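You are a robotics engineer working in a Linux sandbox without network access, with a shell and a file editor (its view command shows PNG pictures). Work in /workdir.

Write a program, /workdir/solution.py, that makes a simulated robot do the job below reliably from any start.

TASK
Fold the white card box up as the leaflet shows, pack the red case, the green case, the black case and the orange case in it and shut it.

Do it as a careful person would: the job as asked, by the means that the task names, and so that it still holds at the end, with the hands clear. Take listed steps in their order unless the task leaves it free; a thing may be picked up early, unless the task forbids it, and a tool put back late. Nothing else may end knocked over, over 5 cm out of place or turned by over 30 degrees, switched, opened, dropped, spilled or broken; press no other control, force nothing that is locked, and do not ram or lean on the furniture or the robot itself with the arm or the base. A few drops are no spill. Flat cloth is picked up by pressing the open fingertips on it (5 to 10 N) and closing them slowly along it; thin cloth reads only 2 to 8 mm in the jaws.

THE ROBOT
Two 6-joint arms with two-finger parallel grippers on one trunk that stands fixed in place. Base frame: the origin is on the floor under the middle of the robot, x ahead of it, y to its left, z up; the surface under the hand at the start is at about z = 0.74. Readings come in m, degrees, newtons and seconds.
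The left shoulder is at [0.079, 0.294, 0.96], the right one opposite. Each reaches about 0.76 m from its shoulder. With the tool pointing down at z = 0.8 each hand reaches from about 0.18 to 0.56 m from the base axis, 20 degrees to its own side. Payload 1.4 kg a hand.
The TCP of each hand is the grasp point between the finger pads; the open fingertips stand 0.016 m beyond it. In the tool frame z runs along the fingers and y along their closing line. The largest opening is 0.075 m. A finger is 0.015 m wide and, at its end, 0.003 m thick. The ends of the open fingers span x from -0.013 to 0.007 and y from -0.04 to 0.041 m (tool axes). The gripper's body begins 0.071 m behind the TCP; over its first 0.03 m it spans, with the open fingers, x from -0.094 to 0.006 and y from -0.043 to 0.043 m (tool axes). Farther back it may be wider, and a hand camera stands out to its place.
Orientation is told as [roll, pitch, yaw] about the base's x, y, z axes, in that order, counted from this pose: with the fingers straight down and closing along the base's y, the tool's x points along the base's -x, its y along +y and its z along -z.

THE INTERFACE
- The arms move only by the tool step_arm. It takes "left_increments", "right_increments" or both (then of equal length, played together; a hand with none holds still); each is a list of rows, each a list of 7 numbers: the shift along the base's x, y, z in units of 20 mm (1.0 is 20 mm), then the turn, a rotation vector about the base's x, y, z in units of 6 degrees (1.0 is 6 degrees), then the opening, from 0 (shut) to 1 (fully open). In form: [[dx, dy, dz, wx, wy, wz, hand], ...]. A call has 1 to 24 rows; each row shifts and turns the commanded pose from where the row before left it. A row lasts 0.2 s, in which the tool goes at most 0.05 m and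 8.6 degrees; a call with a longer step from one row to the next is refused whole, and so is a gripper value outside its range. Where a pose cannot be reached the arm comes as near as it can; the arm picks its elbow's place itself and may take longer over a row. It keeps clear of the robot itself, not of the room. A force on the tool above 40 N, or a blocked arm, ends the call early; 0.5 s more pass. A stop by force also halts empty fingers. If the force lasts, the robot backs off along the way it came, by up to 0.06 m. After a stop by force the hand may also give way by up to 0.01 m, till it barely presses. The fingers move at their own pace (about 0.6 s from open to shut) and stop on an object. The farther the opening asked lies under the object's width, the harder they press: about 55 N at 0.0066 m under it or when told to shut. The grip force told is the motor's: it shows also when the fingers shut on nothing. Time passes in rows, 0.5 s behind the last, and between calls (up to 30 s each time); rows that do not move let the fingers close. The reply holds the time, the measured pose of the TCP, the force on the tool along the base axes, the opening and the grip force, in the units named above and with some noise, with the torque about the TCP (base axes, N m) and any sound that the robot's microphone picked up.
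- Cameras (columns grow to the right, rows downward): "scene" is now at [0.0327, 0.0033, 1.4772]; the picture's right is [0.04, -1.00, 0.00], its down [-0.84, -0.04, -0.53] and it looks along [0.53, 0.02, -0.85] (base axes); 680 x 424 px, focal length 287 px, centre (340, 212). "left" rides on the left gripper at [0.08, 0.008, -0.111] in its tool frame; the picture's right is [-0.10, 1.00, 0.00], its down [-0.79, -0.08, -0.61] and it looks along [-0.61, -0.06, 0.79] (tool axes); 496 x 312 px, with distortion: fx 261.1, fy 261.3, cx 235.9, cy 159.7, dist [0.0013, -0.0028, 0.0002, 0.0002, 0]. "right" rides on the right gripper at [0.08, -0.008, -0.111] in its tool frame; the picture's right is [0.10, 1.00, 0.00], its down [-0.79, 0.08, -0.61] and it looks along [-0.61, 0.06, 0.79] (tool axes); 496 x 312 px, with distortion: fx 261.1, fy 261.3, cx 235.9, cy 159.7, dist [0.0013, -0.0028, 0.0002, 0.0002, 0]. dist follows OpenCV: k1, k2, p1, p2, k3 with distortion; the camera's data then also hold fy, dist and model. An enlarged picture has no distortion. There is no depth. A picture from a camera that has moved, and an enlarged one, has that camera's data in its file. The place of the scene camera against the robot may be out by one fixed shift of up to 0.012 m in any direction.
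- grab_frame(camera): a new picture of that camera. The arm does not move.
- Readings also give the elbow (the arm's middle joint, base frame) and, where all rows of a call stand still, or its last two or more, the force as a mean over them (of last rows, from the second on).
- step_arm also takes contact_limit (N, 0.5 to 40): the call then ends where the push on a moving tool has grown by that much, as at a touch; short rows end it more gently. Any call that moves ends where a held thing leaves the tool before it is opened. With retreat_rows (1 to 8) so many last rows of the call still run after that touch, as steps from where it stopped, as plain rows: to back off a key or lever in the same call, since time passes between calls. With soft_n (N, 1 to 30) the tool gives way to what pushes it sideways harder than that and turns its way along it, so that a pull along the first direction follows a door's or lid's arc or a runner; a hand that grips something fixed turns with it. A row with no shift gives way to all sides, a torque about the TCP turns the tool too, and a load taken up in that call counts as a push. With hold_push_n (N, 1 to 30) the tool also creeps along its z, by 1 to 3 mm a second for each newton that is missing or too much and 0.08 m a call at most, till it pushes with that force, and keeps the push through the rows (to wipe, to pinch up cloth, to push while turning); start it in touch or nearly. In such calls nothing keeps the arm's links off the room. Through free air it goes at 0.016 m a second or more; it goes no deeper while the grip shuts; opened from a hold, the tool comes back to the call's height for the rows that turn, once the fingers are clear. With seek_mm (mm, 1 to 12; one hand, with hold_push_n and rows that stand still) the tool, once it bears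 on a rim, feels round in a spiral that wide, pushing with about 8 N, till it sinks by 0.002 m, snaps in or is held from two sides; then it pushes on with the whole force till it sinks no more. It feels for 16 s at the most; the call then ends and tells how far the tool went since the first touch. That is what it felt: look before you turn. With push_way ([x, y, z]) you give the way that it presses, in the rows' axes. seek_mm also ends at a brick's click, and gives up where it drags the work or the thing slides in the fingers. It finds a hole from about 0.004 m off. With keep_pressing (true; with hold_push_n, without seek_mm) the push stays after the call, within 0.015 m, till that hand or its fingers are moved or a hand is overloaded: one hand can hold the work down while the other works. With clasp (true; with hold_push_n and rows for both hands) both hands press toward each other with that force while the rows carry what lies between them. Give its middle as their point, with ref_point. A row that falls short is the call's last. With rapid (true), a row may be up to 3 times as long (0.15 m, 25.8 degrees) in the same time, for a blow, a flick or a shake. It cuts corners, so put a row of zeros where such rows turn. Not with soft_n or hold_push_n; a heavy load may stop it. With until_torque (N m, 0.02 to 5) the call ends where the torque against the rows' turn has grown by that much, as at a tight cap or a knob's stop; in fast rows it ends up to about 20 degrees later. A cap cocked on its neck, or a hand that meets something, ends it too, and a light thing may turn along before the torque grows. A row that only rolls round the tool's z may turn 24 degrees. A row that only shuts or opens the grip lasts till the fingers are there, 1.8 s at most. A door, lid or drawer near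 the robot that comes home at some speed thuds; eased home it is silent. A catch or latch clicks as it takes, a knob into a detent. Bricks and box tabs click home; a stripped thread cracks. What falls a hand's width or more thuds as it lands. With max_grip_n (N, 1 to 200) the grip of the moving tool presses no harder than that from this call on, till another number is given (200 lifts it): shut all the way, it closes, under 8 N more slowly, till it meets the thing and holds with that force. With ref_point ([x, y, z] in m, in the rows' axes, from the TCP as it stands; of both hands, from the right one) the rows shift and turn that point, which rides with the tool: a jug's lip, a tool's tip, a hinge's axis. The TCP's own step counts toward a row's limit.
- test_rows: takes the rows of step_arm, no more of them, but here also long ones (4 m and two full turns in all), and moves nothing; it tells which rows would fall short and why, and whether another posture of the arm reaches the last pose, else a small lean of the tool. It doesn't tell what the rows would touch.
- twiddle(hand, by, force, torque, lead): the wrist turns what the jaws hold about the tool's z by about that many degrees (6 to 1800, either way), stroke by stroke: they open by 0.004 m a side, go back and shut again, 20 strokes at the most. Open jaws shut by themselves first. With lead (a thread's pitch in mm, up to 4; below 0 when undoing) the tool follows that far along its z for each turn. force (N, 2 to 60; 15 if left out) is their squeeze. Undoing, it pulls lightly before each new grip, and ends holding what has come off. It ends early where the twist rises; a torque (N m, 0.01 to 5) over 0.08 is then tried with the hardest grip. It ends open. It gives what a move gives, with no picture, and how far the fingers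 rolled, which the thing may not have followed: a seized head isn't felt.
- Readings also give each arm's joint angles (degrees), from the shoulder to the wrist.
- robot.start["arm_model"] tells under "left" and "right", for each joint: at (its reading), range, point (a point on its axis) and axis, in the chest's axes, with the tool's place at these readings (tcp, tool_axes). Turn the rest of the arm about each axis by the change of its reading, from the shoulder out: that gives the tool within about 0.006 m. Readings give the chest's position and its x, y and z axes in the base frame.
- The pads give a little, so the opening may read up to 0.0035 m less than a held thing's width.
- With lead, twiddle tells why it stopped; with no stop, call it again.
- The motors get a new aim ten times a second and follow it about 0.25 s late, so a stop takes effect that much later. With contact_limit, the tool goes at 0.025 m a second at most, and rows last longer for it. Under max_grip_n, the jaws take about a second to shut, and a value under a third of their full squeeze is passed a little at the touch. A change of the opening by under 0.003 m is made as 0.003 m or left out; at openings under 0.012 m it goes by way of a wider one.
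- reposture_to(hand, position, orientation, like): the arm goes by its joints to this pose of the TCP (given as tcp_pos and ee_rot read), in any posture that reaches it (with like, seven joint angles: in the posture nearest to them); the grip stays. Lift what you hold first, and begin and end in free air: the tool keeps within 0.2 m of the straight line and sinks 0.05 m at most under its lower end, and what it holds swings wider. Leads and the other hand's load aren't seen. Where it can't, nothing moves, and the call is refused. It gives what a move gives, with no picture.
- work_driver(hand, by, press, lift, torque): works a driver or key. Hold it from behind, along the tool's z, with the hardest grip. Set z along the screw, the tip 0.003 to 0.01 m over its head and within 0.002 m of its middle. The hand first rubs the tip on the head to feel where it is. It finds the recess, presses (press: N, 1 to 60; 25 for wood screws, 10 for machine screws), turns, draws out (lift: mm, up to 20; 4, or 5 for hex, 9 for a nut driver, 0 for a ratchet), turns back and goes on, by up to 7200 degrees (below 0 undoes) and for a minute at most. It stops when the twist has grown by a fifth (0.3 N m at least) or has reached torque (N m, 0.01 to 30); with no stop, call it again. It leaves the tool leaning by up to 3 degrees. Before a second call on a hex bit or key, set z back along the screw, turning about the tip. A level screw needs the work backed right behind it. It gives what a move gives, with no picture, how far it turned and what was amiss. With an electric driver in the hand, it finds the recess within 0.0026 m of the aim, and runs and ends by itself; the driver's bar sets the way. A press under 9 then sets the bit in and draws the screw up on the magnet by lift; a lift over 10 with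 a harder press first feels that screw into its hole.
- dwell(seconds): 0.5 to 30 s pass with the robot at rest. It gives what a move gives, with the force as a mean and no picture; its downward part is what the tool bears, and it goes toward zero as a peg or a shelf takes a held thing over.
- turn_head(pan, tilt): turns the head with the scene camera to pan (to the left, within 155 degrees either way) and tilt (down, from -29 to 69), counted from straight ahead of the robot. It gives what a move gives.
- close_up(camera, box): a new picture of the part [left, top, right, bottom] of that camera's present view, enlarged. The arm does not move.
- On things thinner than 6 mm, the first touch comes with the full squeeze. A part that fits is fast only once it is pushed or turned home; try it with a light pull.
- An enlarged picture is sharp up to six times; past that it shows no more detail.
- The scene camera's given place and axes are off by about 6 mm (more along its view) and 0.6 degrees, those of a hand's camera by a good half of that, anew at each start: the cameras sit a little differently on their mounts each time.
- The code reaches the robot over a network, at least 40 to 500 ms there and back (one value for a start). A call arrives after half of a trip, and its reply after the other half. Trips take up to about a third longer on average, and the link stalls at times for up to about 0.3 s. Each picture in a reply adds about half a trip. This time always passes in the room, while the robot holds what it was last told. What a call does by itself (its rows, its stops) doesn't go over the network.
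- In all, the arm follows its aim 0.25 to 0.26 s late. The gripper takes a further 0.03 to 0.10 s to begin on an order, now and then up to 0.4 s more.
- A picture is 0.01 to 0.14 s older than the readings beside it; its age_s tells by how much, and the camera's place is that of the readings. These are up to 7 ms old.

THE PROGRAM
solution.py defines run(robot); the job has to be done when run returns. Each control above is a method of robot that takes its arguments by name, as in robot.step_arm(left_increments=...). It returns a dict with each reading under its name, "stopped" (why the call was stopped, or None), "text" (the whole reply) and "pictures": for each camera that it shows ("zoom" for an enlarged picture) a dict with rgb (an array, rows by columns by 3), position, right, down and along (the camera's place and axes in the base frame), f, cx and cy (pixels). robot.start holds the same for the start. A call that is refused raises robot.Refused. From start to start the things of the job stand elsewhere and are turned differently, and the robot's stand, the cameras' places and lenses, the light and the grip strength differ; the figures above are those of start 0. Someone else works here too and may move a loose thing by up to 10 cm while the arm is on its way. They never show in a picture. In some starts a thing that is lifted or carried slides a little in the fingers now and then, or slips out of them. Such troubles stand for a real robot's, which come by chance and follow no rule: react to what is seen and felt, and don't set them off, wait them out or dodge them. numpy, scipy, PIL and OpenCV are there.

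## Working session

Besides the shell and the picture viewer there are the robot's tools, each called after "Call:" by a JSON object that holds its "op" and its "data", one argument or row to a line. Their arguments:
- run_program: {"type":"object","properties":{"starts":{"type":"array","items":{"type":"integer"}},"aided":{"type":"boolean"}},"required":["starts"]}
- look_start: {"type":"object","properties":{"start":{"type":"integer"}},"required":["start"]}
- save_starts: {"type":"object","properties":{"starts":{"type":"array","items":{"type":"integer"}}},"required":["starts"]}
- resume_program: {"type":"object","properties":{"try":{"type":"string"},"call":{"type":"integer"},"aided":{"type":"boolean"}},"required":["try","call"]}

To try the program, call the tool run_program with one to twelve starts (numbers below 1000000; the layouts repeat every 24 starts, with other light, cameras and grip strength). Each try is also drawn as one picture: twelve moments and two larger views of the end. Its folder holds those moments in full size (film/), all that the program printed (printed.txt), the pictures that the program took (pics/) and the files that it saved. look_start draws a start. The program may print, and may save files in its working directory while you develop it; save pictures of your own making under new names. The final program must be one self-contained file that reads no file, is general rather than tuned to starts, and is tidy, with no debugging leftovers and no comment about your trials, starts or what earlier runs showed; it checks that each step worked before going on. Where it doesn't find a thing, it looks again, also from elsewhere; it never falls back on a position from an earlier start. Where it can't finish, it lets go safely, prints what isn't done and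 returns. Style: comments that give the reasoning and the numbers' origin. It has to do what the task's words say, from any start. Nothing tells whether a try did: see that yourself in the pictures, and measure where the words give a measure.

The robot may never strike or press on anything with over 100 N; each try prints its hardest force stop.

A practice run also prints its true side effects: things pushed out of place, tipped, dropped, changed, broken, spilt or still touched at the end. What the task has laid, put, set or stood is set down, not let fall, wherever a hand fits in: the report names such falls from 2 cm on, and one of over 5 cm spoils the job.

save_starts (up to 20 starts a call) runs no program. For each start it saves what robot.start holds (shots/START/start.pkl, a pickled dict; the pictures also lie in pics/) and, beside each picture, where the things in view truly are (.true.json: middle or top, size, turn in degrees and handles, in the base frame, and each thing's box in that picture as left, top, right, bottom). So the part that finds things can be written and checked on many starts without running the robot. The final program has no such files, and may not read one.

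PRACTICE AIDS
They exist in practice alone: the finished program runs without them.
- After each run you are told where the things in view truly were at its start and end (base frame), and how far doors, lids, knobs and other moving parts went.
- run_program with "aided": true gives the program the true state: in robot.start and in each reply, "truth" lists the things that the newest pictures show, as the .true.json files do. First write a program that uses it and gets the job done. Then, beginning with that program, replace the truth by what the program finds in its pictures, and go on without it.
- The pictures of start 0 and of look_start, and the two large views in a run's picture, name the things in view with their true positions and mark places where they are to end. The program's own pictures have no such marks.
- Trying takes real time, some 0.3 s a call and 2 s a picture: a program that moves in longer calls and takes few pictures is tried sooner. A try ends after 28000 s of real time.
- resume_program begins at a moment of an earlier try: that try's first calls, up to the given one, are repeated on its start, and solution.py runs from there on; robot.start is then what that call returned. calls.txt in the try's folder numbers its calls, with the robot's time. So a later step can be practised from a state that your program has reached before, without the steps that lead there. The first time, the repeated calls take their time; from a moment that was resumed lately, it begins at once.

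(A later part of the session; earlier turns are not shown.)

Call:
{"op": "resume_program", "data": {
  "try": "048_start11",
  "call": 305,
  "aided": true
}}

```text
start 11: the program crashed; ended at 795 s after 88 calls; force stops 0; side effects: order box lid is still touched; picture: runs/071_start11/film.png
truly, at the start (base frame, m): white card box middle [0.408, -0.022, 0.741], turned -95.0 degrees; red case middle [0.374, 0.252, 0.749], turned 41.0 degrees; white card box inside top [0.41, -0.022, 0.743], turned -95.0 degrees; green case middle [0.328, 0.166, 0.749], turned -9.0 degrees; black case middle [0.371, -0.205, 0.749], turned 134.0 degrees; orange case middle [0.516, -0.233, 0.749], turned -113.0 degrees; white card box left front ear middle [0.332, 0.093, 0.741], turned to -0.0 degrees (shut 90.0, open 0.0); white card box left side middle [0.417, 0.086, 0.741], turned to 0.0 degrees (shut 90.0, open 0.0); white card box wall top middle [0.3, -0.013, 0.741], turned to -0.0 degrees (shut 90.0, open 0.0); white card box right front ear middle [0.315, -0.123, 0.741], turned to -0.0 degrees (shut 90.0, open 0.0); white card box front wall middle [0.325, -0.015, 0.741], turned to -0.0 degrees (shut 90.0, open 0.0); white card box inner wall middle [0.276, -0.011, 0.741], turned to 0.0 degrees (shut 90.0, open 0.0); white card box right side middle [0.4, -0.13, 0.741], turned to 0.0 degrees (shut 90.0, open 0.0); white card box left back ear middle [0.499, 0.079, 0.741], turned to 0.0 degrees (shut 90.0, open 0.0); slim brass core middle [0.34, -0.33, 0.751], turned -90.0 degrees; white card box back wall middle [0.491, -0.028, 0.741], turned to -0.0 degrees (shut 90.0, open 0.0)
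truly, at the end (base frame, m): white card box middle [0.357, 0.03, 0.742], turned 0.0 degrees; red case middle [0.408, 0.354, 0.749], turned -1.0 degrees; white card box inside top [0.357, 0.031, 0.743], turned 0.0 degrees; green case middle [0.329, 0.357, 0.749], turned -1.0 degrees; white card box left lid wing middle [0.286, 0.194, 0.754], turned to 129.5 degrees (shut 90.0, open 0.0); white card box lid middle [0.358, 0.191, 0.741], turned to 0.1 degrees (shut 90.0, open 0.0); white card box back wall middle [0.358, 0.113, 0.741], turned to -0.1 degrees (shut 90.0, open 0.0); white card box right lid wing middle [0.444, 0.193, 0.757], turned to 78.0 degrees (shut 90.0, open 0.0); white card box right back ear middle [0.42, 0.088, 0.764], turned to 89.8 degrees (shut 90.0, open 0.0); white card box lid flap middle [0.359, 0.264, 0.743], turned to 6.3 degrees (shut 90.0, open 0.0); white card box left back ear middle [0.295, 0.089, 0.764], turned to 88.1 degrees (shut 90.0, open 0.0); white card box right side middle [0.444, 0.029, 0.763], turned to 88.5 degrees (shut 90.0, open 0.0); white card box left side middle [0.27, 0.03, 0.763], turned to 88.6 degrees (shut 90.0, open 0.0); white card box inner wall middle [0.357, -0.025, 0.764], turned to 97.4 degrees (shut 90.0, open 0.0); white card box right front ear middle [0.417, -0.029, 0.764], turned to 89.8 degrees (shut 90.0, open 0.0); white card box wall top middle [0.357, -0.029, 0.785], turned to 81.5 degrees (shut 90.0, open 0.0)
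truly, parts that move: white card box left front ear turns from 90 (shut) to 0 (open) degrees: -0 at the start, -0 to -0 on the way, -0 at the end; white card box left side turns from 90 (shut) to 0 (open) degrees: 0 at the start, 0 to 89 on the way, 88.6 at the end; white card box wall top turns from 90 (shut) to 0 (open) degrees: -0 at the start, -0 to 81.6 on the way, 81.5 at the end; white card box right front ear turns from 90 (shut) to 0 (open) degrees: -0 at the start, -0 to 89.9 on the way, 89.8 at the end; white card box front wall turns from 90 (shut) to 0 (open) degrees: -0 at the start, -0 to 89.4 on the way, 89.4 at the end; white card box inner wall turns from 90 (shut) to 0 (open) degrees: 0 at the start, 0 to 97.4 on the way, 97.4 at the end; white card box right side turns from 90 (shut) to 0 (open) degrees: 0 at the start, 0 to 88.7 on the way, 88.5 at the end; white card box left back ear turns from 90 (shut) to 0 (open) degrees: 0 at the start, 0 to 164.6 on the way, 88.1 at the end
173. -86.  16.] miss [ 0. -4. -1.] push [0.  4.5 0.5] load [-0.1 -5.  -0.7] 44.6
    l [174. -75.  25.] miss [ 1. -3.  1.] push [0.  4.1 0.1] load [-0.1 -4.6 -0.3] 44.6
    l [173. -47.  24.] miss [ 0. 14. -1.] push [ 0.   6.1 -0.2] load [-0.3 -4.8 -0.7] 44.6
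    l [174. -37.  23.] miss [ 1. 16. -2.] push [ 0.   4.6 -2.1] load [ 0.  -3.1  1.8] 44.3
    l [174. -34.  20.] miss [ 1. 12. -0.] push [ 0.   2.1 -2.2] load [ 0.1 -1.   2.8] 44.3
    l [173. -39.  21.] miss [0. 7. 1.] push [ 0.   0.8 -0.8] load [-0.1 -0.1  0.8] 44.3
    l [173. -49.  23.] miss [-0. -3.  2.] push [ 0.   0.1 -0.1] load [-0.  -0.4  0.5] 44.3
    l [171. -55.  16.] miss [ -2. -14.   3.] push [ 0.   0.3 -0.8] load [-0.3 -1.8  0.5] 44.3
    l [172. -55.  16.] miss [ -1. -14.   2.] push [ 0.   1.2 -3. ] load [-0.3 -2.6  2.4] 44.3
    l [172. -52.  15.] miss [ -1. -11.   1.] push [ 0.   2.1 -5.2] load [-0.5 -3.3  3.7] 44.3
         1 flap=6 lbe=88 lw=5 rbe=90 rw=88
         2 flap=6 lbe=88 lw=5 rbe=90 rw=78
> right wing 757 (0.3611, 0.0338, 90.3 deg) 0 ls=90 lfe=90 rs=90 rfe=90 rbe=79 fw=90 wt=90 iw=90 lbe=80 flap=6 lw=5 rw=95
left wing 0.025038770716519717 left 1 0
    l [174.  96.   6.] miss [ 1.  6. -1.] push [-0.  -4.2  0.6] load [-0.   4.9  0.3] 44.6
    l [174.  96.   7.] miss [1. 6. 0.] push [-0.  -4.7  0.7] load [1.1 6.4 4.2] 44.6
    l [174.  96.   7.] miss [1. 7. 0.] push [-0.  -5.3  0.7] load [1.3 7.3 5.3] 44.6
    l [174.  93.  14.] miss [ 1. 10. -2.] push [-0.  -5.2  0.6] load [-0.   6.1 -0.2] 44.6
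    l [174.  93.  14.] miss [ 1. 11. -2.] push [-0.  -6.1  0.7] load [0.2 7.3 0.4] 44.6
    l [174.  93.  15.] miss [ 1. 11. -1.] push [-0.  -7.2  0.8] load [1.3 9.6 5.1] 45.0
    l [174.  89.  19.] miss [ 1. 17. -3.] push [-0.  -6.9  0.1] load [0.3 8.9 1.7] 44.6
    l [171.  47.  31.] miss [ -2. -25.   9.] push [-0.  -7.9  0.1] load [1.  6.7 3.1] 44.6
Traceback (most recent call last):
  File "solution.py", line 1375, in run
    j.bend(c, 12, top); j.peek(name)
    ~~~~~~^^^^^^^^^^^^
  File "solution.py", line 989, in bend
    self.follow(hand, ways)
    ~~~~~~~~~~~^^^^^^^^^^^^
  File "solution.py", line 315, in follow
    raise Trouble("the fingertip has lost the panel" if lag < 0 else "the panel doesn't give way")
<run_path>.Trouble: the fingertip has lost the panel
```

```bash
cd /workdir && ls && wc -l src/*.py && cat mk.sh && cat src/a_kin.py src/b_move.py
```

```text
__pycache__
dev
mk.sh
mont.py
old
pics
runs
shots
solution.py
src
start0
  133 src/a_kin.py
  201 src/b_move.py
  171 src/c_see.py
  126 src/d_cal.py
   62 src/e_model.py
  181 src/f_plan.py
  121 src/g_fold.py
   64 src/h_ears.py
   64 src/i_carry.py
  105 src/j_wall.py
   46 src/k_lid.py
    0 src/x0.py
   36 src/x1.py
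   12 src/x2.py
   84 src/z_dev.py
 1406 total
#!/bin/bash
cd /workdir/src; cat [a-w]_*.py z_dev.py $1.py > ../solution.py; python3 -m py_compile ../solution.py
import re
from copy import copy
from itertools import product

import cv2
import numpy as np
from scipy import ndimage as ndi
from scipy.optimize import least_squares
from scipy.spatial.transform import Rotation

rad, deg = np.radians, np.degrees
HANDS = ("left", "right")
SIDE = {"left": 1, "right": -1}
TABLE = 0.74


class Trouble(Exception):
    """A step that could not be done."""


# ---------------------------------------------------------------- geometry

def rot_x(a):
    c, s = np.cos(a), np.sin(a)
    return np.array([[1, 0, 0], [0, c, -s], [0, s, c]])


def rot_y(a):
    c, s = np.cos(a), np.sin(a)
    return np.array([[c, 0, s], [0, 1, 0], [-s, 0, c]])


def rot_z(a):
    c, s = np.cos(a), np.sin(a)
    return np.array([[c, -s, 0], [s, c, 0], [0, 0, 1]])


def turn(vector):
    return cv2.Rodrigues(np.asarray(vector, float))[0]


def turn_vector(R):
    return Rotation.from_matrix(R).as_rotvec()


def unit(v):
    return np.asarray(v, float) / np.linalg.norm(v)


def wrap(a, period=2 * np.pi):
    return (a + period / 2) % period - period / 2


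DOWN = np.diag([-1.0, 1.0, -1.0])


def from_angles(roll, pitch, yaw):
    """Tool axes for an orientation as the readings give it."""
    return rot_z(rad(yaw)) @ rot_y(rad(pitch)) @ rot_x(rad(roll)) @ DOWN


# ---------------------------------------------------------------- the arms
# Link lengths and joint ranges are those of robot.start["arm_model"], without its idle third
# joint. Poses in this program are those of the middle of the fingers' end, not of the TCP.

LOW = rad([-148, -88, 2, -88, 2, -118])
HIGH = rad([173, 118, 175, 88, 178, 118])
LEVEL = np.array([[0.0, 0, 1], [0, 1, 0], [-1, 0, 0]])   # tool axes of the straight wrist
TIP = np.array([0.001, 0, 0.016])                        # the fingers' end, from the TCP
WRIST = np.array([0.045, 0, 0.1823])                     # the fingers' end, from the wrist
GAP = 0.075


def chain(hand, q):
    """Points and axes of the six joints, then place and axes of the fingers' end."""
    s = SIDE[hand]
    R1 = rot_z(-s * q[0])
    R2 = R1 @ rot_y(q[1])
    R3 = R2 @ rot_y(q[2] - np.pi / 2)
    R4 = R3 @ rot_y(q[3])
    R5 = R4 @ rot_z(s * (q[4] - np.pi / 2))
    R = R5 @ rot_x(-s * q[5]) @ LEVEL
    points = np.cumsum([[0.06, 0.3 * s, 0.96], R1 @ [0.02, 0, 0], R2 @ [0, 0, 0.264],
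                        R3 @ [0.245, 0, 0.06], R4 @ [0.074, 0, 0], [0, 0, 0]], axis=0)
    axes = np.array([[0, 0, -s], R1[:, 1], R1[:, 1], R1[:, 1], s * R4[:, 2], -s * R5[:, 0]])
    return points, axes, points[5] + R @ WRIST, R


def forward(hand, q):
    return chain(hand, q)[2:]


def inverse(hand, p, R):
    """Joint angles with the elbow up, or None where the arm is too short."""
    s = SIDE[hand]
    w = p - R @ WRIST - [0.06, 0.3 * s, 0.96]
    swing = np.arctan2(w[1], w[0])
    M = rot_z(-swing) @ R @ LEVEL.T
    pitch = np.arctan2(-M[2, 0], M[0, 0])
    out, up = np.hypot(w[0], w[1]) - 0.02 - 0.074 * np.cos(pitch), w[2] + 0.074 * np.sin(pitch)
    upper, fore = 0.264, np.hypot(0.245, 0.06)
    c = (out ** 2 + up ** 2 - upper ** 2 - fore ** 2) / (2 * upper * fore)
    if abs(c) > 1:
        return None
    bend = np.arccos(c)
    shoulder = np.arctan2(out, up) - np.arctan2(fore * np.sin(bend), upper + fore * c)
    elbow = bend + np.arctan2(0.06, 0.245)
    return np.array([-s * swing, shoulder, elbow, pitch - shoulder - elbow + np.pi / 2,
                     np.pi / 2 + s * np.arcsin(np.clip(M[1, 0], -1, 1)),
                     -s * np.arctan2(-M[1, 2], M[1, 1])])


def spare(hand, p, R):
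    """Degrees left to the nearest joint limit; a nearly straight elbow counts as one."""
    q = inverse(hand, p, R)
    if q is None:
        return -90.0
    return deg(min((q - LOW).min(), (HIGH - q).min(), q[2] - rad(22)))


def jacobian(hand, q):
    points, axes, p, _ = chain(hand, q)
    return np.cross(axes, p - points).T


def sag(hand, q):
    """The two wrist hinges give 0.8 degrees per N m under the gripper's weight."""
    points, axes, _, R = chain(hand, q)
    out = np.zeros(6)
    for j in (3, 4):
        lever = 1.05 * (points[5] - points[j]) + 0.7 * 0.07 * R[:, 2]
        out[j] = rad(0.8) * axes[j] @ np.cross(lever, [0, 0, -9.81])
    return out


# ---------------------------------------------------------------- motion

STIFFNESS = np.array([80.0, 80, 80, 10, 10, 10])        # N m per radian, from pressing on a table
GIVE = rad([0, 0, 0, 0.8, 0.8, 0.8])                    # per N m: what the wrist gives unread
FRICTION = rad([0.25, 0.62, 0.40, 0.25, 0.35, 0.35])    # how far a moving joint trails its command


class Way:
    """A waypoint: place and axes of the fingers' end, opening (m), push on the work (N)."""

    def __init__(self, p=None, R=None, gap=None, push=(0, 0, 0), twist=(0, 0, 0)):
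        self.p = None if p is None else np.array(p, float)
        self.R, self.gap, self.push, self.twist = R, gap, np.array(push, float), np.array(twist, float)

    def after(self, last):
        return Way(last.p if self.p is None else self.p, last.R if self.R is None else self.R,
                   last.gap if self.gap is None else self.gap, self.push, self.twist)

    def toward(self, other, t):
        return Way(self.p + t * (other.p - self.p), turn(t * turn_vector(other.R @ self.R.T)) @ self.R,
                   self.gap + t * (other.gap - self.gap), self.push + t * (other.push - self.push),
                   self.twist + t * (other.twist - self.twist))


def bending(hand, q, way):
    """How far the command must lie beyond the joints for the push and twist of a waypoint."""
    points, axes, p, _ = chain(hand, q)
    return (np.cross(axes, p - points) @ way.push + axes @ way.twist) * (1 / STIFFNESS + GIVE)


class Arm:
    """One arm: where it truly is, and the commands that bring it to a true pose."""

    def __init__(self, hand, reply):
        self.hand = hand
        self.offset = np.zeros(6)      # true joint angles less their readings
        self.droop = np.zeros(6)       # readings less commands, apart from friction
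        self.read(reply)
        self.restart()

    def read(self, reply):
        R = from_angles(*reply[self.hand + "_ee_rot"])
        self.told = (np.array(reply[self.hand + "_tcp_pos"]) + R @ TIP, R)
        self.q = inverse(self.hand, *self.told)
        if self.q is None:
            self.q = rad(np.delete(reply[self.hand + "_joint angles"], 2))
        self.gap = reply[self.hand + "_opening"]
        self.force = np.array(reply[self.hand + "_wrist_force"])

    def restart(self):
        """At the start and after a stop the robot's command is the pose that it reads."""
        self.command, self.q_command = self.told, self.q.copy()
        self.q_aim, self.way = self.q.copy(), np.zeros(6)
        self.goal = Way(*self.pose(), min(self.gap, GAP))

    def pose(self):
        return forward(self.hand, self.q + self.offset + sag(self.hand, self.q) + GIVE * self.torque())

    def torque(self):
        return STIFFNESS * (self.q - self.q_command - self.droop + self.way * FRICTION)

    def reading_for(self, p, R):
        q = inverse(self.hand, p, R)
        if q is None or (q < LOW).any() or (q > HIGH).any():
            raise Trouble(f"the {self.hand} hand can't reach {np.round(p, 3)}")
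        return q - self.offset - sag(self.hand, q)

    def row(self, goal):
        """The row that leads on to goal, with friction and the wanted push allowed for."""
        q = self.reading_for(goal.p, goal.R)
        self.way = np.clip(self.way + (q - self.q_aim) / rad(0.15), -1, 1)
        self.q_aim, self.goal = q, goal
        return self.row_to(q + self.way * FRICTION - self.droop + bending(self.hand, q, goal))

    def row_to(self, q):
        self.q_command = np.clip(q, LOW + 0.005, HIGH - 0.005)
        (p0, R0), (p, R) = self.command, forward(self.hand, self.q_command)
        self.command = (p, R)
        shift, spin = (p - R @ TIP) - (p0 - R0 @ TIP), turn_vector(R @ R0.T)
        return [*(shift / 0.02).tolist(), *(deg(spin) / 6).tolist(), float(np.clip(self.goal.gap / GAP, 0, 1))]

    def trial_rows(self, ways, shift):
        """The rows for these waypoints, with nothing changed in the arm's state."""
        twin = copy(self)
        return [twin.row(Way(w.p + shift, w.R, w.gap, w.push)) for w in ways]

    def miss(self):
        return self.pose()[0] - self.goal.p

    def force_for(self, shift):
        """The push that bends the arm by this shift of the fingers' end."""
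        J = jacobian(self.hand, self.q)
        return np.linalg.solve(J * (1 / STIFFNESS + GIVE) @ J.T, shift)

    def load(self):
        """The force on the fingers' end, from how far the joints are bent off their command."""
        weight = 1 / (STIFFNESS * FRICTION)
        return np.linalg.lstsq(jacobian(self.hand, self.q).T * weight[:, None], self.torque() * weight, rcond=None)[0]


class Body:
    """Both arms, moved together along waypoints."""

    def __init__(self, robot):
        self.robot = robot
        self.arm = {h: Arm(h, robot.start) for h in HANDS}

    def send(self, rows, **options):
        """One row a step for each hand; gives the number of steps done before the fingers lost touch."""
        pieces, steps = {h: [] for h in rows}, []
        for i, step in enumerate(np.array(list(rows.values())).swapaxes(0, 1)):
            count = int(max(np.linalg.norm(step[:, :3], axis=1).max() / 2.4, np.linalg.norm(step[:, 3:6], axis=1).max() / 1.4)) + 1
            for h, row in zip(rows, step):
                pieces[h] += [[*(row[:6] / count).tolist(), float(row[6])]] * count
            steps += [i] * count
        size = int(np.ceil(len(steps) / np.ceil(len(steps) / 24)))
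        for i in range(0, len(steps), size):
            self.reply = self.robot.step_arm(**{h + "_increments": r[i:i + size] for h, r in pieces.items()}, **options)
            for arm in self.arm.values():
                arm.read(self.reply)
            stop = self.reply["stopped"] or "".join(line for line in self.reply["text"].split("\n") if "out of reach" in line)
            if stop:
                for h in rows:
                    self.arm[h].restart()
                if "left the tool" not in stop:
                    raise Trouble(f"a move was cut short: {stop}")
                print("LOST", stop)
                return steps[min(i + int(re.search(r"row (\d+)", stop).group(1)), len(steps)) - 1]
        return steps[-1] + 1

    def move(self, paths, step=0.015, spin=5.0, rest=0, carrying=False, **options):
        """Straight lines through each hand's waypoints, step (m) and spin (degrees) a row at most."""
        paths = {h: [p] if isinstance(p, Way) else p for h, p in paths.items()}
        last = {h: self.arm[h].goal for h in paths}
        goals = {h: [] for h in paths}
        for i in range(max(map(len, paths.values()))):
            ends = {h: p[i].after(last[h]) if i < len(p) else last[h] for h, p in paths.items()}
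            count = max(max(np.linalg.norm(e.p - last[h].p) / step,
                            deg(np.linalg.norm(turn_vector(e.R @ last[h].R.T))) / spin,
                            np.linalg.norm(e.push - last[h].push) / 3,
                            abs(e.gap - last[h].gap) / 0.025, 1) for h, e in ends.items())
            count = int(np.ceil(count - 1e-6))
            for h, e in ends.items():
                goals[h] += [last[h].toward(e, (k + 1) / count) for k in range(count)]
            last = ends
        for h in paths:
            for g in goals[h]:
                self.arm[h].reading_for(g.p, g.R)
        goals = {h: g + g[-1:] * rest for h, g in goals.items()}
        # Card that slides between the fingers ends a call as a lost load does; the move then goes on.
        for _ in range(8):
            done = self.send({h: [self.arm[h].row(g) for g in goals[h]] for h in paths}, **options)
            goals = {h: g[done:] for h, g in goals.items()}
            if not any(goals.values()):
                return
            if carrying:
                break
        raise Trouble("what the hand held has left it")

    def travel(self, paths, **options):
        """A brisk move through free air; the miss at its end tells how the arm droops."""
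        self.move(paths, step=0.03, spin=6.0, **options)
        for h in paths:
            arm = self.arm[h]
            arm.droop += 0.35 * np.clip(arm.q - arm.q_aim, -0.03, 0.03)

    def follow(self, hand, ways, within=0.004, step=0.005, most=2.5):
        """Waypoints against a load known only roughly: lag or lead along the push changes its size."""
        arm, effort = self.arm[hand], 1.0
        for way in ways:
            size, direction = np.linalg.norm(way.push), unit(way.push)
            for _ in range(3):
                self.move({hand: Way(way.p, way.R, way.gap, effort * way.push)}, step=step)
                self.trace(hand)
                lag = -arm.miss() @ direction
                effort = np.clip(effort + 0.7 * arm.force_for(lag * direction) @ direction / size, 0, most)
                if abs(lag) < within or lag < 0 < effort - 0.3:
                    break
            if abs(lag) > 0.02:
                raise Trouble("the fingertip has lost the panel" if lag < 0 else "the panel doesn't give way")

    def trace(self, hand):
        pass

    def settle(self, hands, within=0.0015, tries=3):
        """Take up what is left of the miss, in free air."""
        for _ in range(tries):
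            rows = {}
            for h in hands:
                arm = self.arm[h]
                if np.linalg.norm(arm.miss()) > within:
                    error = arm.q_aim - arm.q
                    way = np.where(abs(error) > rad(0.2), np.sign(error), arm.way)
                    q = arm.q_command + np.where(way * arm.way < 0, (way - arm.way) * FRICTION * 0.8, 0)
                    arm.way = way
                    rows[h] = [arm.row_to(q + np.where(abs(error) > rad(0.12), 0.8 * error, 0))]
            if not rows:
                return
            self.send(rows)
```

```bash
cd /workdir && cat src/c_see.py src/d_cal.py src/e_model.py
```

```text
# ---------------------------------------------------------------- the box
# Box frame: origin on the table under the middle of the floor, x toward the lid, y to the left,
# z up. The outline is the left half of the flat blank in mm, measured on an enlarged picture.

HALF = np.array([
    (-151.5, 0), (-151.5, 30.2), (-154.6, 32), (-154.6, 63), (-151.5, 65.5), (-151.5, 80.8), (-111.5, 84),
    (-104.7, 84), (-104.7, 87), (-58.5, 87), (-58.5, 90), (-113, 90), (-113, 117.8), (-93.3, 127.5),
    (-58.5, 127.5), (-58.5, 129.5), (58.5, 129.5), (58.5, 127.5), (89, 127.5), (108.8, 117.6), (108.8, 90),
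    (58.5, 90), (58.5, 86.5), (104.7, 86.5), (104.7, 82.5), (111.5, 82.5), (112.3, 88.7), (116.5, 95.2),
    (125, 103), (135.5, 109.8), (149, 116.6), (197, 116.6), (210.3, 82.5), (216.5, 82.5), (216.5, 77.3),
    (251.3, 65), (251.3, 0)]) / 1000
OUTLINE = np.vstack([HALF, (HALF * [1, -1])[-2:0:-1]])
CARD = 0.003      # height of the flat card's upper face


def rim_points(polygon, step=0.004, shortest=0.008, trim=0.003):
    """Points along a polygon's sides, and the outward normals there."""
    x, y = polygon.T
    sense = np.sign(np.sum(x * np.roll(y, -1) - y * np.roll(x, -1)))
    points, normals = [], []
    for a, b in zip(polygon, np.roll(polygon, -1, 0)):
        length = np.linalg.norm(b - a)
        if length >= shortest:
            t = (b - a) / length
            for s in np.linspace(trim, length - trim, int((length - 2 * trim) / step) + 1):
                points.append(a + t * s)
                normals.append(sense * np.array([t[1], -t[0]]))
    return np.array(points), np.array(normals)


def blank_rim():
    """The blank's rim against the table, without the narrow slits beside the ears."""
    p, n = rim_points(OUTLINE)
    keep = ~((abs(abs(p[:, 1]) - 0.088) < 0.004) & (abs(n[:, 1]) > 0.9) & (p[:, 0] < 0.11))
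    return np.c_[p, np.full(len(p), CARD)][keep], np.c_[n, np.zeros(len(n))][keep]


class Frame:
    """A place and turn on the table."""

    def __init__(self, x, y, yaw):
        self.x, self.y, self.yaw = x, y, wrap(yaw)
        self.origin, self.R = np.array([x, y, TABLE]), rot_z(yaw)

    def __call__(self, *point):
        return self.origin + np.asarray(point[0] if len(point) == 1 else point, float) @ self.R.T

    def local(self, point):
        return (np.asarray(point) - self.origin) @ self.R

    def __repr__(self):
        return f"({self.x:.4f}, {self.y:.4f}, {deg(self.yaw):.1f} deg)"


# ---------------------------------------------------------------- pictures

class View:
    """A picture and the camera that took it."""

    def __init__(self, picture):
        self.rgb = picture["rgb"]
        self.smooth = cv2.GaussianBlur(self.rgb.astype(np.float32), (0, 0), 0.7)
        self.place = np.array(picture["position"], float)
        u, _, v = np.linalg.svd(np.array([picture["right"], picture["down"], picture["along"]]).T)
        self.axes = u @ v
        self.f = np.array([picture["f"], picture.get("fy", picture["f"])])
        self.centre = np.array([picture["cx"], picture["cy"]])
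        self.dist = picture.get("dist")

    def pixel(self, points, place=None, axes=None):
        d = (np.asarray(points) - (self.place if place is None else place)) @ (self.axes if axes is None else axes)
        depth = np.maximum(d[..., 2], 1e-3)
        x, y = d[..., 0] / depth, d[..., 1] / depth
        if self.dist is not None:
            k1, k2, p1, p2, k3 = self.dist
            r = np.minimum(x * x + y * y, 2.0)
            g = 1 + r * (k1 + r * (k2 + r * k3))
            x, y = x * g + 2 * p1 * x * y + p2 * (r + 2 * x * x), y * g + p1 * (r + 2 * y * y) + 2 * p2 * x * y
        return np.stack([x, y], -1) * self.f + self.centre

    def inside(self, uv, border=4):
        return ((uv > border) & (uv < np.array(self.rgb.shape[1::-1]) - border)).all(-1)

    def colour(self, uv):
        uv = (uv - 0.5).astype(np.float32)
        return cv2.remap(self.smooth, uv[..., 0], uv[..., 1], cv2.INTER_LINEAR)

    def top_view(self, x, y, z):
        """The picture laid on a level grid; what lies outside it is black."""
        X, Y = np.meshgrid(x, y, indexing="ij")
        return self.colour(self.pixel(np.stack([X, Y, np.full_like(X, z)], -1)))

    def rim(self, points, normals, reach):
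        """Seek the step from card to table across each rim point: found?, pixel, pixel normal."""
        uv = self.pixel(points)
        along = self.pixel(points + 0.001 * np.cross(normals, [0, 0, 1.0])) - uv
        n = along[:, ::-1] * [1, -1]
        n /= np.linalg.norm(n, axis=1)[:, None] + 1e-9
        n *= np.sign((n * (self.pixel(points + 0.001 * normals) - uv)).sum(1))[:, None]
        t = np.arange(-reach - 3, reach + 3.01, 0.5)
        profile = self.colour(uv[:, None] + n[:, None] * t[None, :, None])
        drop = np.zeros(profile.shape[:2])
        drop[:, 2:-2] = profile[:, :-4, 0] - profile[:, 4:, 0]
        valid = drop * (blueness(np.roll(profile, -6, 1)) > 0.12)
        valid[:, :6] = valid[:, -6:] = 0
        k, i = np.clip(valid.argmax(1), 1, len(t) - 2), np.arange(len(uv))
        a, b, c = drop[i, k - 1], drop[i, k], drop[i, k + 1]
        peak = t[k] + 0.5 * np.clip(0.5 * (a - c) / np.minimum(a - 2 * b + c, -1e-6), -1, 1)
        return self.inside(uv) & (valid[i, k] > 12), uv + n * peak[:, None], n


def blueness(rgb):
    """About 0.35 on the blue table and near 0 on card, arms and walls."""
    return (rgb[..., 2] - rgb[..., 0]) / (rgb[..., 2] + rgb[..., 0] + 10)


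def find_blank(view):
    """Slide and turn the outline over a top view: card inside it, table around it."""
    cell = 0.004
    x, y = np.arange(-0.05, 1.0, cell), np.arange(-0.65, 0.65, cell)
    top = view.top_view(x, y, TABLE + CARD)
    table = blueness(top) > 0.17
    card = ~table & (top[..., 0] > 2.0 * np.median(top[table][:, 0]))
    seen = card.astype(np.float32) - table
    half, best = 68, (-1, None)
    for yaw in rad(np.arange(0, 360, 3)):
        shape = np.zeros((2 * half + 1,) * 2, np.uint8)
        corners = (OUTLINE - [0.05, 0]) @ rot_z(yaw)[:2, :2].T / cell + half
        cv2.fillPoly(shape, [np.round(corners[:, ::-1] * 16).astype(np.int32)], 1, shift=4)
        ring = cv2.dilate(shape, np.ones((7, 7), np.uint8)) - shape
        band = shape - cv2.erode(shape, np.ones((7, 7), np.uint8))
        pattern = (0.2 * shape / shape.sum() + 0.4 * band / band.sum() - 0.4 * ring / ring.sum()).astype(np.float32)
        _, score, _, (j, i) = cv2.minMaxLoc(cv2.matchTemplate(seen, pattern, cv2.TM_CCORR))
        if score > best[0]:
            best = (score, Frame(x[i + half] - 0.05 * np.cos(yaw), y[j + half] - 0.05 * np.sin(yaw), yaw))
    return best


def fit_camera(view, frame, reaches):
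    """Move the view's camera till the blank's rim fits; gives the number of points that agree."""
    points, normals = blank_rim()
    points, normals = frame(points), normals @ frame.R.T
    for reach in reaches:
        found, uv, n = view.rim(points, normals, reach)
        if found.sum() < 30:
            return 0

        def misses(x):
            seen = view.pixel(points[found], view.place + x[:3], turn(x[3:]) @ view.axes)
            return np.r_[((seen - uv[found]) * n[found]).sum(1), x[:3] / 0.02, x[3:] / 0.1]

        fit = least_squares(misses, np.zeros(6), loss="cauchy", f_scale=max(0.4, reach / 6), x_scale=0.01)
        view.place, view.axes = view.place + fit.x[:3], turn(fit.x[3:]) @ view.axes
    view.spread = np.linalg.inv(fit.jac.T @ fit.jac) * 0.4 ** 2
    return int((abs(fit.fun[:-6]) < 0.7).sum())


def finger_apex(view, guess):
    """The outermost point of a dark fingertip that stands before the white card."""
    scale = view.f[0] / 261
    x0, y0 = np.maximum(guess - 26 * scale, 0).astype(int)
    x1, y1 = (guess + 26 * scale).astype(int)
    grey = cv2.resize(view.smooth[y0:y1, x0:x1].mean(2), None, fx=4, fy=4, interpolation=cv2.INTER_CUBIC)
    dark, light = np.percentile(grey, [3, 70])
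    parts, _ = ndi.label(grey < (dark + light) / 2)
    rows, columns = np.nonzero(parts == np.bincount(parts[-1], minlength=2)[1:].argmax() + 1)
    if len(rows) == 0 or light < 1.6 * dark:
        return None
    return np.array([x0 + (columns[rows < rows.min() + 6 * scale].mean() + 0.5) / 4, y0 + rows.min() / 4])


# ---------------------------------------------------------------- finding one's place

APEX = np.array([[0.006, 0.0385, -0.0005], [0.006, -0.0385, -0.0005]])   # open fingertips in a hand picture
PARK = {h: (np.array([0.27, 0.40 * SIDE[h], 0.93]), DOWN) for h in HANDS}


class Eyes(Body):
    """The body with its cameras, and the calibration of both on the flat blank."""

    def __init__(self, robot):
        super().__init__(robot)
        self.mount = {}
        for h in HANDS:
            view, (p, R) = View(robot.start["pictures"][h]), self.arm[h].told
            self.mount[h] = ((view.place - p) @ R, R.T @ view.axes)
        self.scene_error = np.zeros(6)
        self.overview = self.corrected(View(robot.start["pictures"]["scene"]), "scene")

    def corrected(self, view, camera):
        if camera == "scene":
            view.place = view.place + self.scene_error[:3]
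            view.axes = turn(self.scene_error[3:]) @ view.axes
        else:
            p, R = self.arm[camera].pose()
            view.place, view.axes = p + R @ self.mount[camera][0], R @ self.mount[camera][1]
        return view

    def look(self, camera, box=None):
        if box is None:
            picture = self.robot.grab_frame(camera=camera)["pictures"][camera]
        else:
            picture = self.robot.close_up(camera=camera, box=[int(b) for b in box])["pictures"]["zoom"]
        view = self.corrected(View(picture), camera)
        if camera == "scene" and box is None:
            self.overview = view
        return view

    def look_at(self, points, border=6):
        """An enlarged scene picture that holds these points."""
        uv = self.overview.pixel(np.atleast_2d(points))
        size = np.array(self.overview.rgb.shape[1::-1])
        middle, half = (uv.min(0) + uv.max(0)) / 2, (uv.max(0) - uv.min(0)) / 2 + border
        half = size * min(max((half / size).max(), 1 / 12), 0.5)
        middle = np.clip(middle, half, size - half)
        return self.look("scene", np.r_[middle - half, middle + half])

    def park(self, hands=HANDS):
        self.travel({h: Way(*PARK[h]) for h in hands})

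    def calibrate(self):
        """Joint offsets, camera mounts and the blank's place, from views of the flat blank."""
        score, frame = find_blank(self.look("scene"))
        print('blank', score, frame)
        scene = self.look_at(frame(np.c_[OUTLINE, np.zeros(len(OUTLINE))]), 10)
        told = (scene.place, scene.axes)
        print('scene', fit_camera(scene, frame, (14, 8, 4, 3)))
        shots, tips = [], {}
        for h in HANDS:
            s = SIDE[h]
            middle = frame(0.03, 0, 0)
            for i, (yaw, pitch, roll, height) in enumerate([(-30, -10, 0, .10), (0, -5, 22, .12), (20, -22, -10, .11), (-45, -25, -15, .13), (-85, -10, 0, .11), (-70, -5, 25, .13), (-40, 12, 0, .12)]):
                R = from_angles(s * roll, pitch, s * yaw)
                sight = R @ self.mount[h][1] @ unit([0, -0.2, 1])
                eye = middle + sight * (height + 0.12) / sight[2]
                p = eye - R @ self.mount[h][0]
                toward = unit([0.06 - p[0], 0.3 * s - p[1], 0])
                while spare(h, p, R) < 8 and np.linalg.norm(p[:2] - middle[:2]) < 0.2:
                    p = p + 0.01 * toward
                if spare(h, p, R) < 8:
                    continue
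                self.travel({h: Way(p, R, GAP)})
                view = self.look(h)
                count = fit_camera(view, frame, (30, 15, 8, 4, 3))
                print(h, i, count, p, self.arm[h].miss() * 1000)
                if count > 60:
                    shots.append((h, self.arm[h].q, self.arm[h].way.copy(), frame.local(view.place), frame.R.T @ view.axes, view.spread))
                if h not in tips:
                    view = self.look(h, (140, 100, 340, 225))
                    p, R = self.arm[h].pose()
                    found = [finger_apex(view, uv) for uv in view.pixel(p + APEX @ R.T)]
                    if all(uv is not None for uv in found):
                        tips[h] = (np.array(found) - view.centre) / view.f
            self.park([h])
        self.raw = (shots, tips, dict(self.mount), frame)
        x = solve_calibration(shots, tips, self.mount, frame)
        for h, part in zip(HANDS, x[:24].reshape(2, 12)):
            self.arm[h].offset = part[:6]
            self.mount[h] = (self.mount[h][0] + part[6:9], turn(part[9:]) @ self.mount[h][1])
            self.arm[h].goal = Way(*self.arm[h].pose(), self.arm[h].goal.gap)
        self.box = Frame(*x[24:27])
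        place, axes = self.box(frame.local(scene.place)), self.box.R @ frame.R.T @ scene.axes
        self.scene_error = np.r_[place - told[0], turn_vector(axes @ told[1].T)]
        print('box', self.box, 'scene', self.scene_error[:3] * 1000, deg(self.scene_error[3:]))


def solve_calibration(shots, tips, mounts, frame):
    def misses(x, raw=False):
        box, out, plain = Frame(*x[24:27]), [], []
        parts = dict(zip(HANDS, x[:24].reshape(2, 12)))
        eye = {h: (mounts[h][0] + parts[h][6:9], turn(parts[h][9:]) @ mounts[h][1]) for h in HANDS}
        for (h, q, way, place, axes, _), weight in zip(shots, weights):
            p, R = forward(h, q + parts[h][:6] + sag(h, q))
            miss = np.r_[p + R @ eye[h][0] - box(place), turn_vector(R @ eye[h][1] @ (box.R @ axes).T)]
            out.append(weight @ miss)
            plain.append(np.r_[miss[:3] * 1000, deg(miss[3:])])
        for h, seen in tips.items():
            d = (APEX - eye[h][0]) @ eye[h][1]
            out.append((d[:, :2] / d[:, 2:] - seen).ravel() / 0.002)
        if raw:
            return np.array(plain), out[len(shots):]
        prior = np.r_[np.full(6, 0.03), np.full(3, 0.004), np.full(3, 0.007)]
        return np.r_[np.concatenate(out), x[:24] / np.r_[prior, prior]]

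    weights = []
    for h, q, _, place, _, spread in shots:
        points, axes, _, _ = chain(h, q)
        play = np.c_[np.cross(axes, frame(place) - points), axes].T * rad([0.15, 0.08, 0.08, 0.1, 0.1, 0.1])
        weights.append(np.linalg.cholesky(np.linalg.inv(spread + play @ play.T + np.diag([3e-4] * 3 + [1e-3] * 3) ** 2)).T)
    fit = least_squares(misses, np.r_[np.zeros(24), frame.x, frame.y, frame.yaw], loss="soft_l1", f_scale=2, x_scale=0.01)
    plain, tip = misses(fit.x, True)
    print('cal rms', plain.std(0), tip)
    for part in fit.x[:24].reshape(2, 12):
        print('  ', deg(part[:6]), part[6:9] * 1000, deg(part[9:]))
    return fit.x


# ---------------------------------------------------------------- the box's panels
# Each panel: parent, middle of its crease, the way it extends from there, and its outline when
# flat (mm). The creases lie in the middle of the card's thickness.

def mirrored(half):
    return half + [(u, -v) for u, v in half[::-1]]


def box_panels():
    panels = {
        "floor": (None, (0, 0), (1, 0), mirrored([(-61.5, 86.5), (61.5, 86.5)])),
        "front wall": ("floor", (-61.5, 0), (-1, 0), mirrored([(-104.5, 87), (-61.5, 87)])),
        "wall top": ("front wall", (-104.5, 0), (-1, 0), mirrored([(-111.5, 84), (-104.5, 84)])),
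        "inner wall": ("wall top", (-111.5, 0), (-1, 0), mirrored([(-151.5, 80.8), (-111.5, 84)])),
        "back wall": ("floor", (61.5, 0), (1, 0), mirrored([(61.5, 86.5), (104.5, 86.5)])),
        "lid": ("back wall", (104.5, 0), (1, 0), mirrored([(104.5, 82.5), (216.5, 82.5)])),
        "flap": ("lid", (216.5, 0), (1, 0), mirrored([(216.5, 77.3), (251.3, 65)]))}
    for name, s in SIDE.items():
        for part, (parent, crease, out, outline) in {
            "side": ("floor", (0, 86.5), (0, 1), [(-58.5, 86.5), (-58.5, 129.5), (58.5, 129.5), (58.5, 86.5)]),
            "front ear": (name + " side", (-58.5, 108.7), (-1, 0),
                          [(-58.5, 90), (-113, 90), (-113, 117.8), (-93.3, 127.5), (-58.5, 127.5)]),
            "back ear": (name + " side", (58.5, 108.7), (1, 0),
                         [(58.5, 127.5), (89, 127.5), (108.8, 117.6), (108.8, 90), (58.5, 90)]),
            "wing": ("lid", (173, 82.5), (0, 1), [(111.5, 82.5), (116.5, 95.2), (125, 103), (135.5, 109.8),
                                                  (149, 116.6), (197, 116.6), (210.3, 82.5)])}.items():
            flip = np.array([1, s])
            panels[f"{name} {part}"] = (parent, crease * flip, out * flip, outline * flip)
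    return {name: (parent, np.r_[crease, 1.5] / 1000, np.r_[out, 0.0], np.c_[outline, np.full(len(outline), 1.5)] / 1000)
            for name, (parent, crease, out, outline) in panels.items()}


PANELS = box_panels()


def family(name):
    """A panel and all that hang on it."""
    return [name] + [n for child in PANELS if PANELS[child][0] == name for n in family(child)]


def folding(name, angles):
    """Turn and shift that take a panel from the flat blank to its place at these crease angles."""
    parent, crease, out, _ = PANELS[name]
    if parent is None:
        return np.eye(3), np.zeros(3)
    R, t = folding(parent, angles)
    bend = turn(np.cross(out, [0, 0, 1.0]) * rad(angles.get(name, 0)))
    return R @ bend, R @ (crease - bend @ crease) + t


def folded(name, points, angles):
    R, t = folding(name, angles)
    return points @ R.T + t


def standing_edges(angles, leave=()):
    """Points along the panels' edges that stand clear of the table, in the box frame."""
    points = np.vstack([folded(name, np.c_[(p := rim_points(outline[:, :2], 0.008, 0.004, 0)[0]), np.full(len(p), CARD / 2)], angles)
                        for name, (_, _, _, outline) in PANELS.items() if name not in leave])
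    return points[points[:, 2] > 0.006]
```

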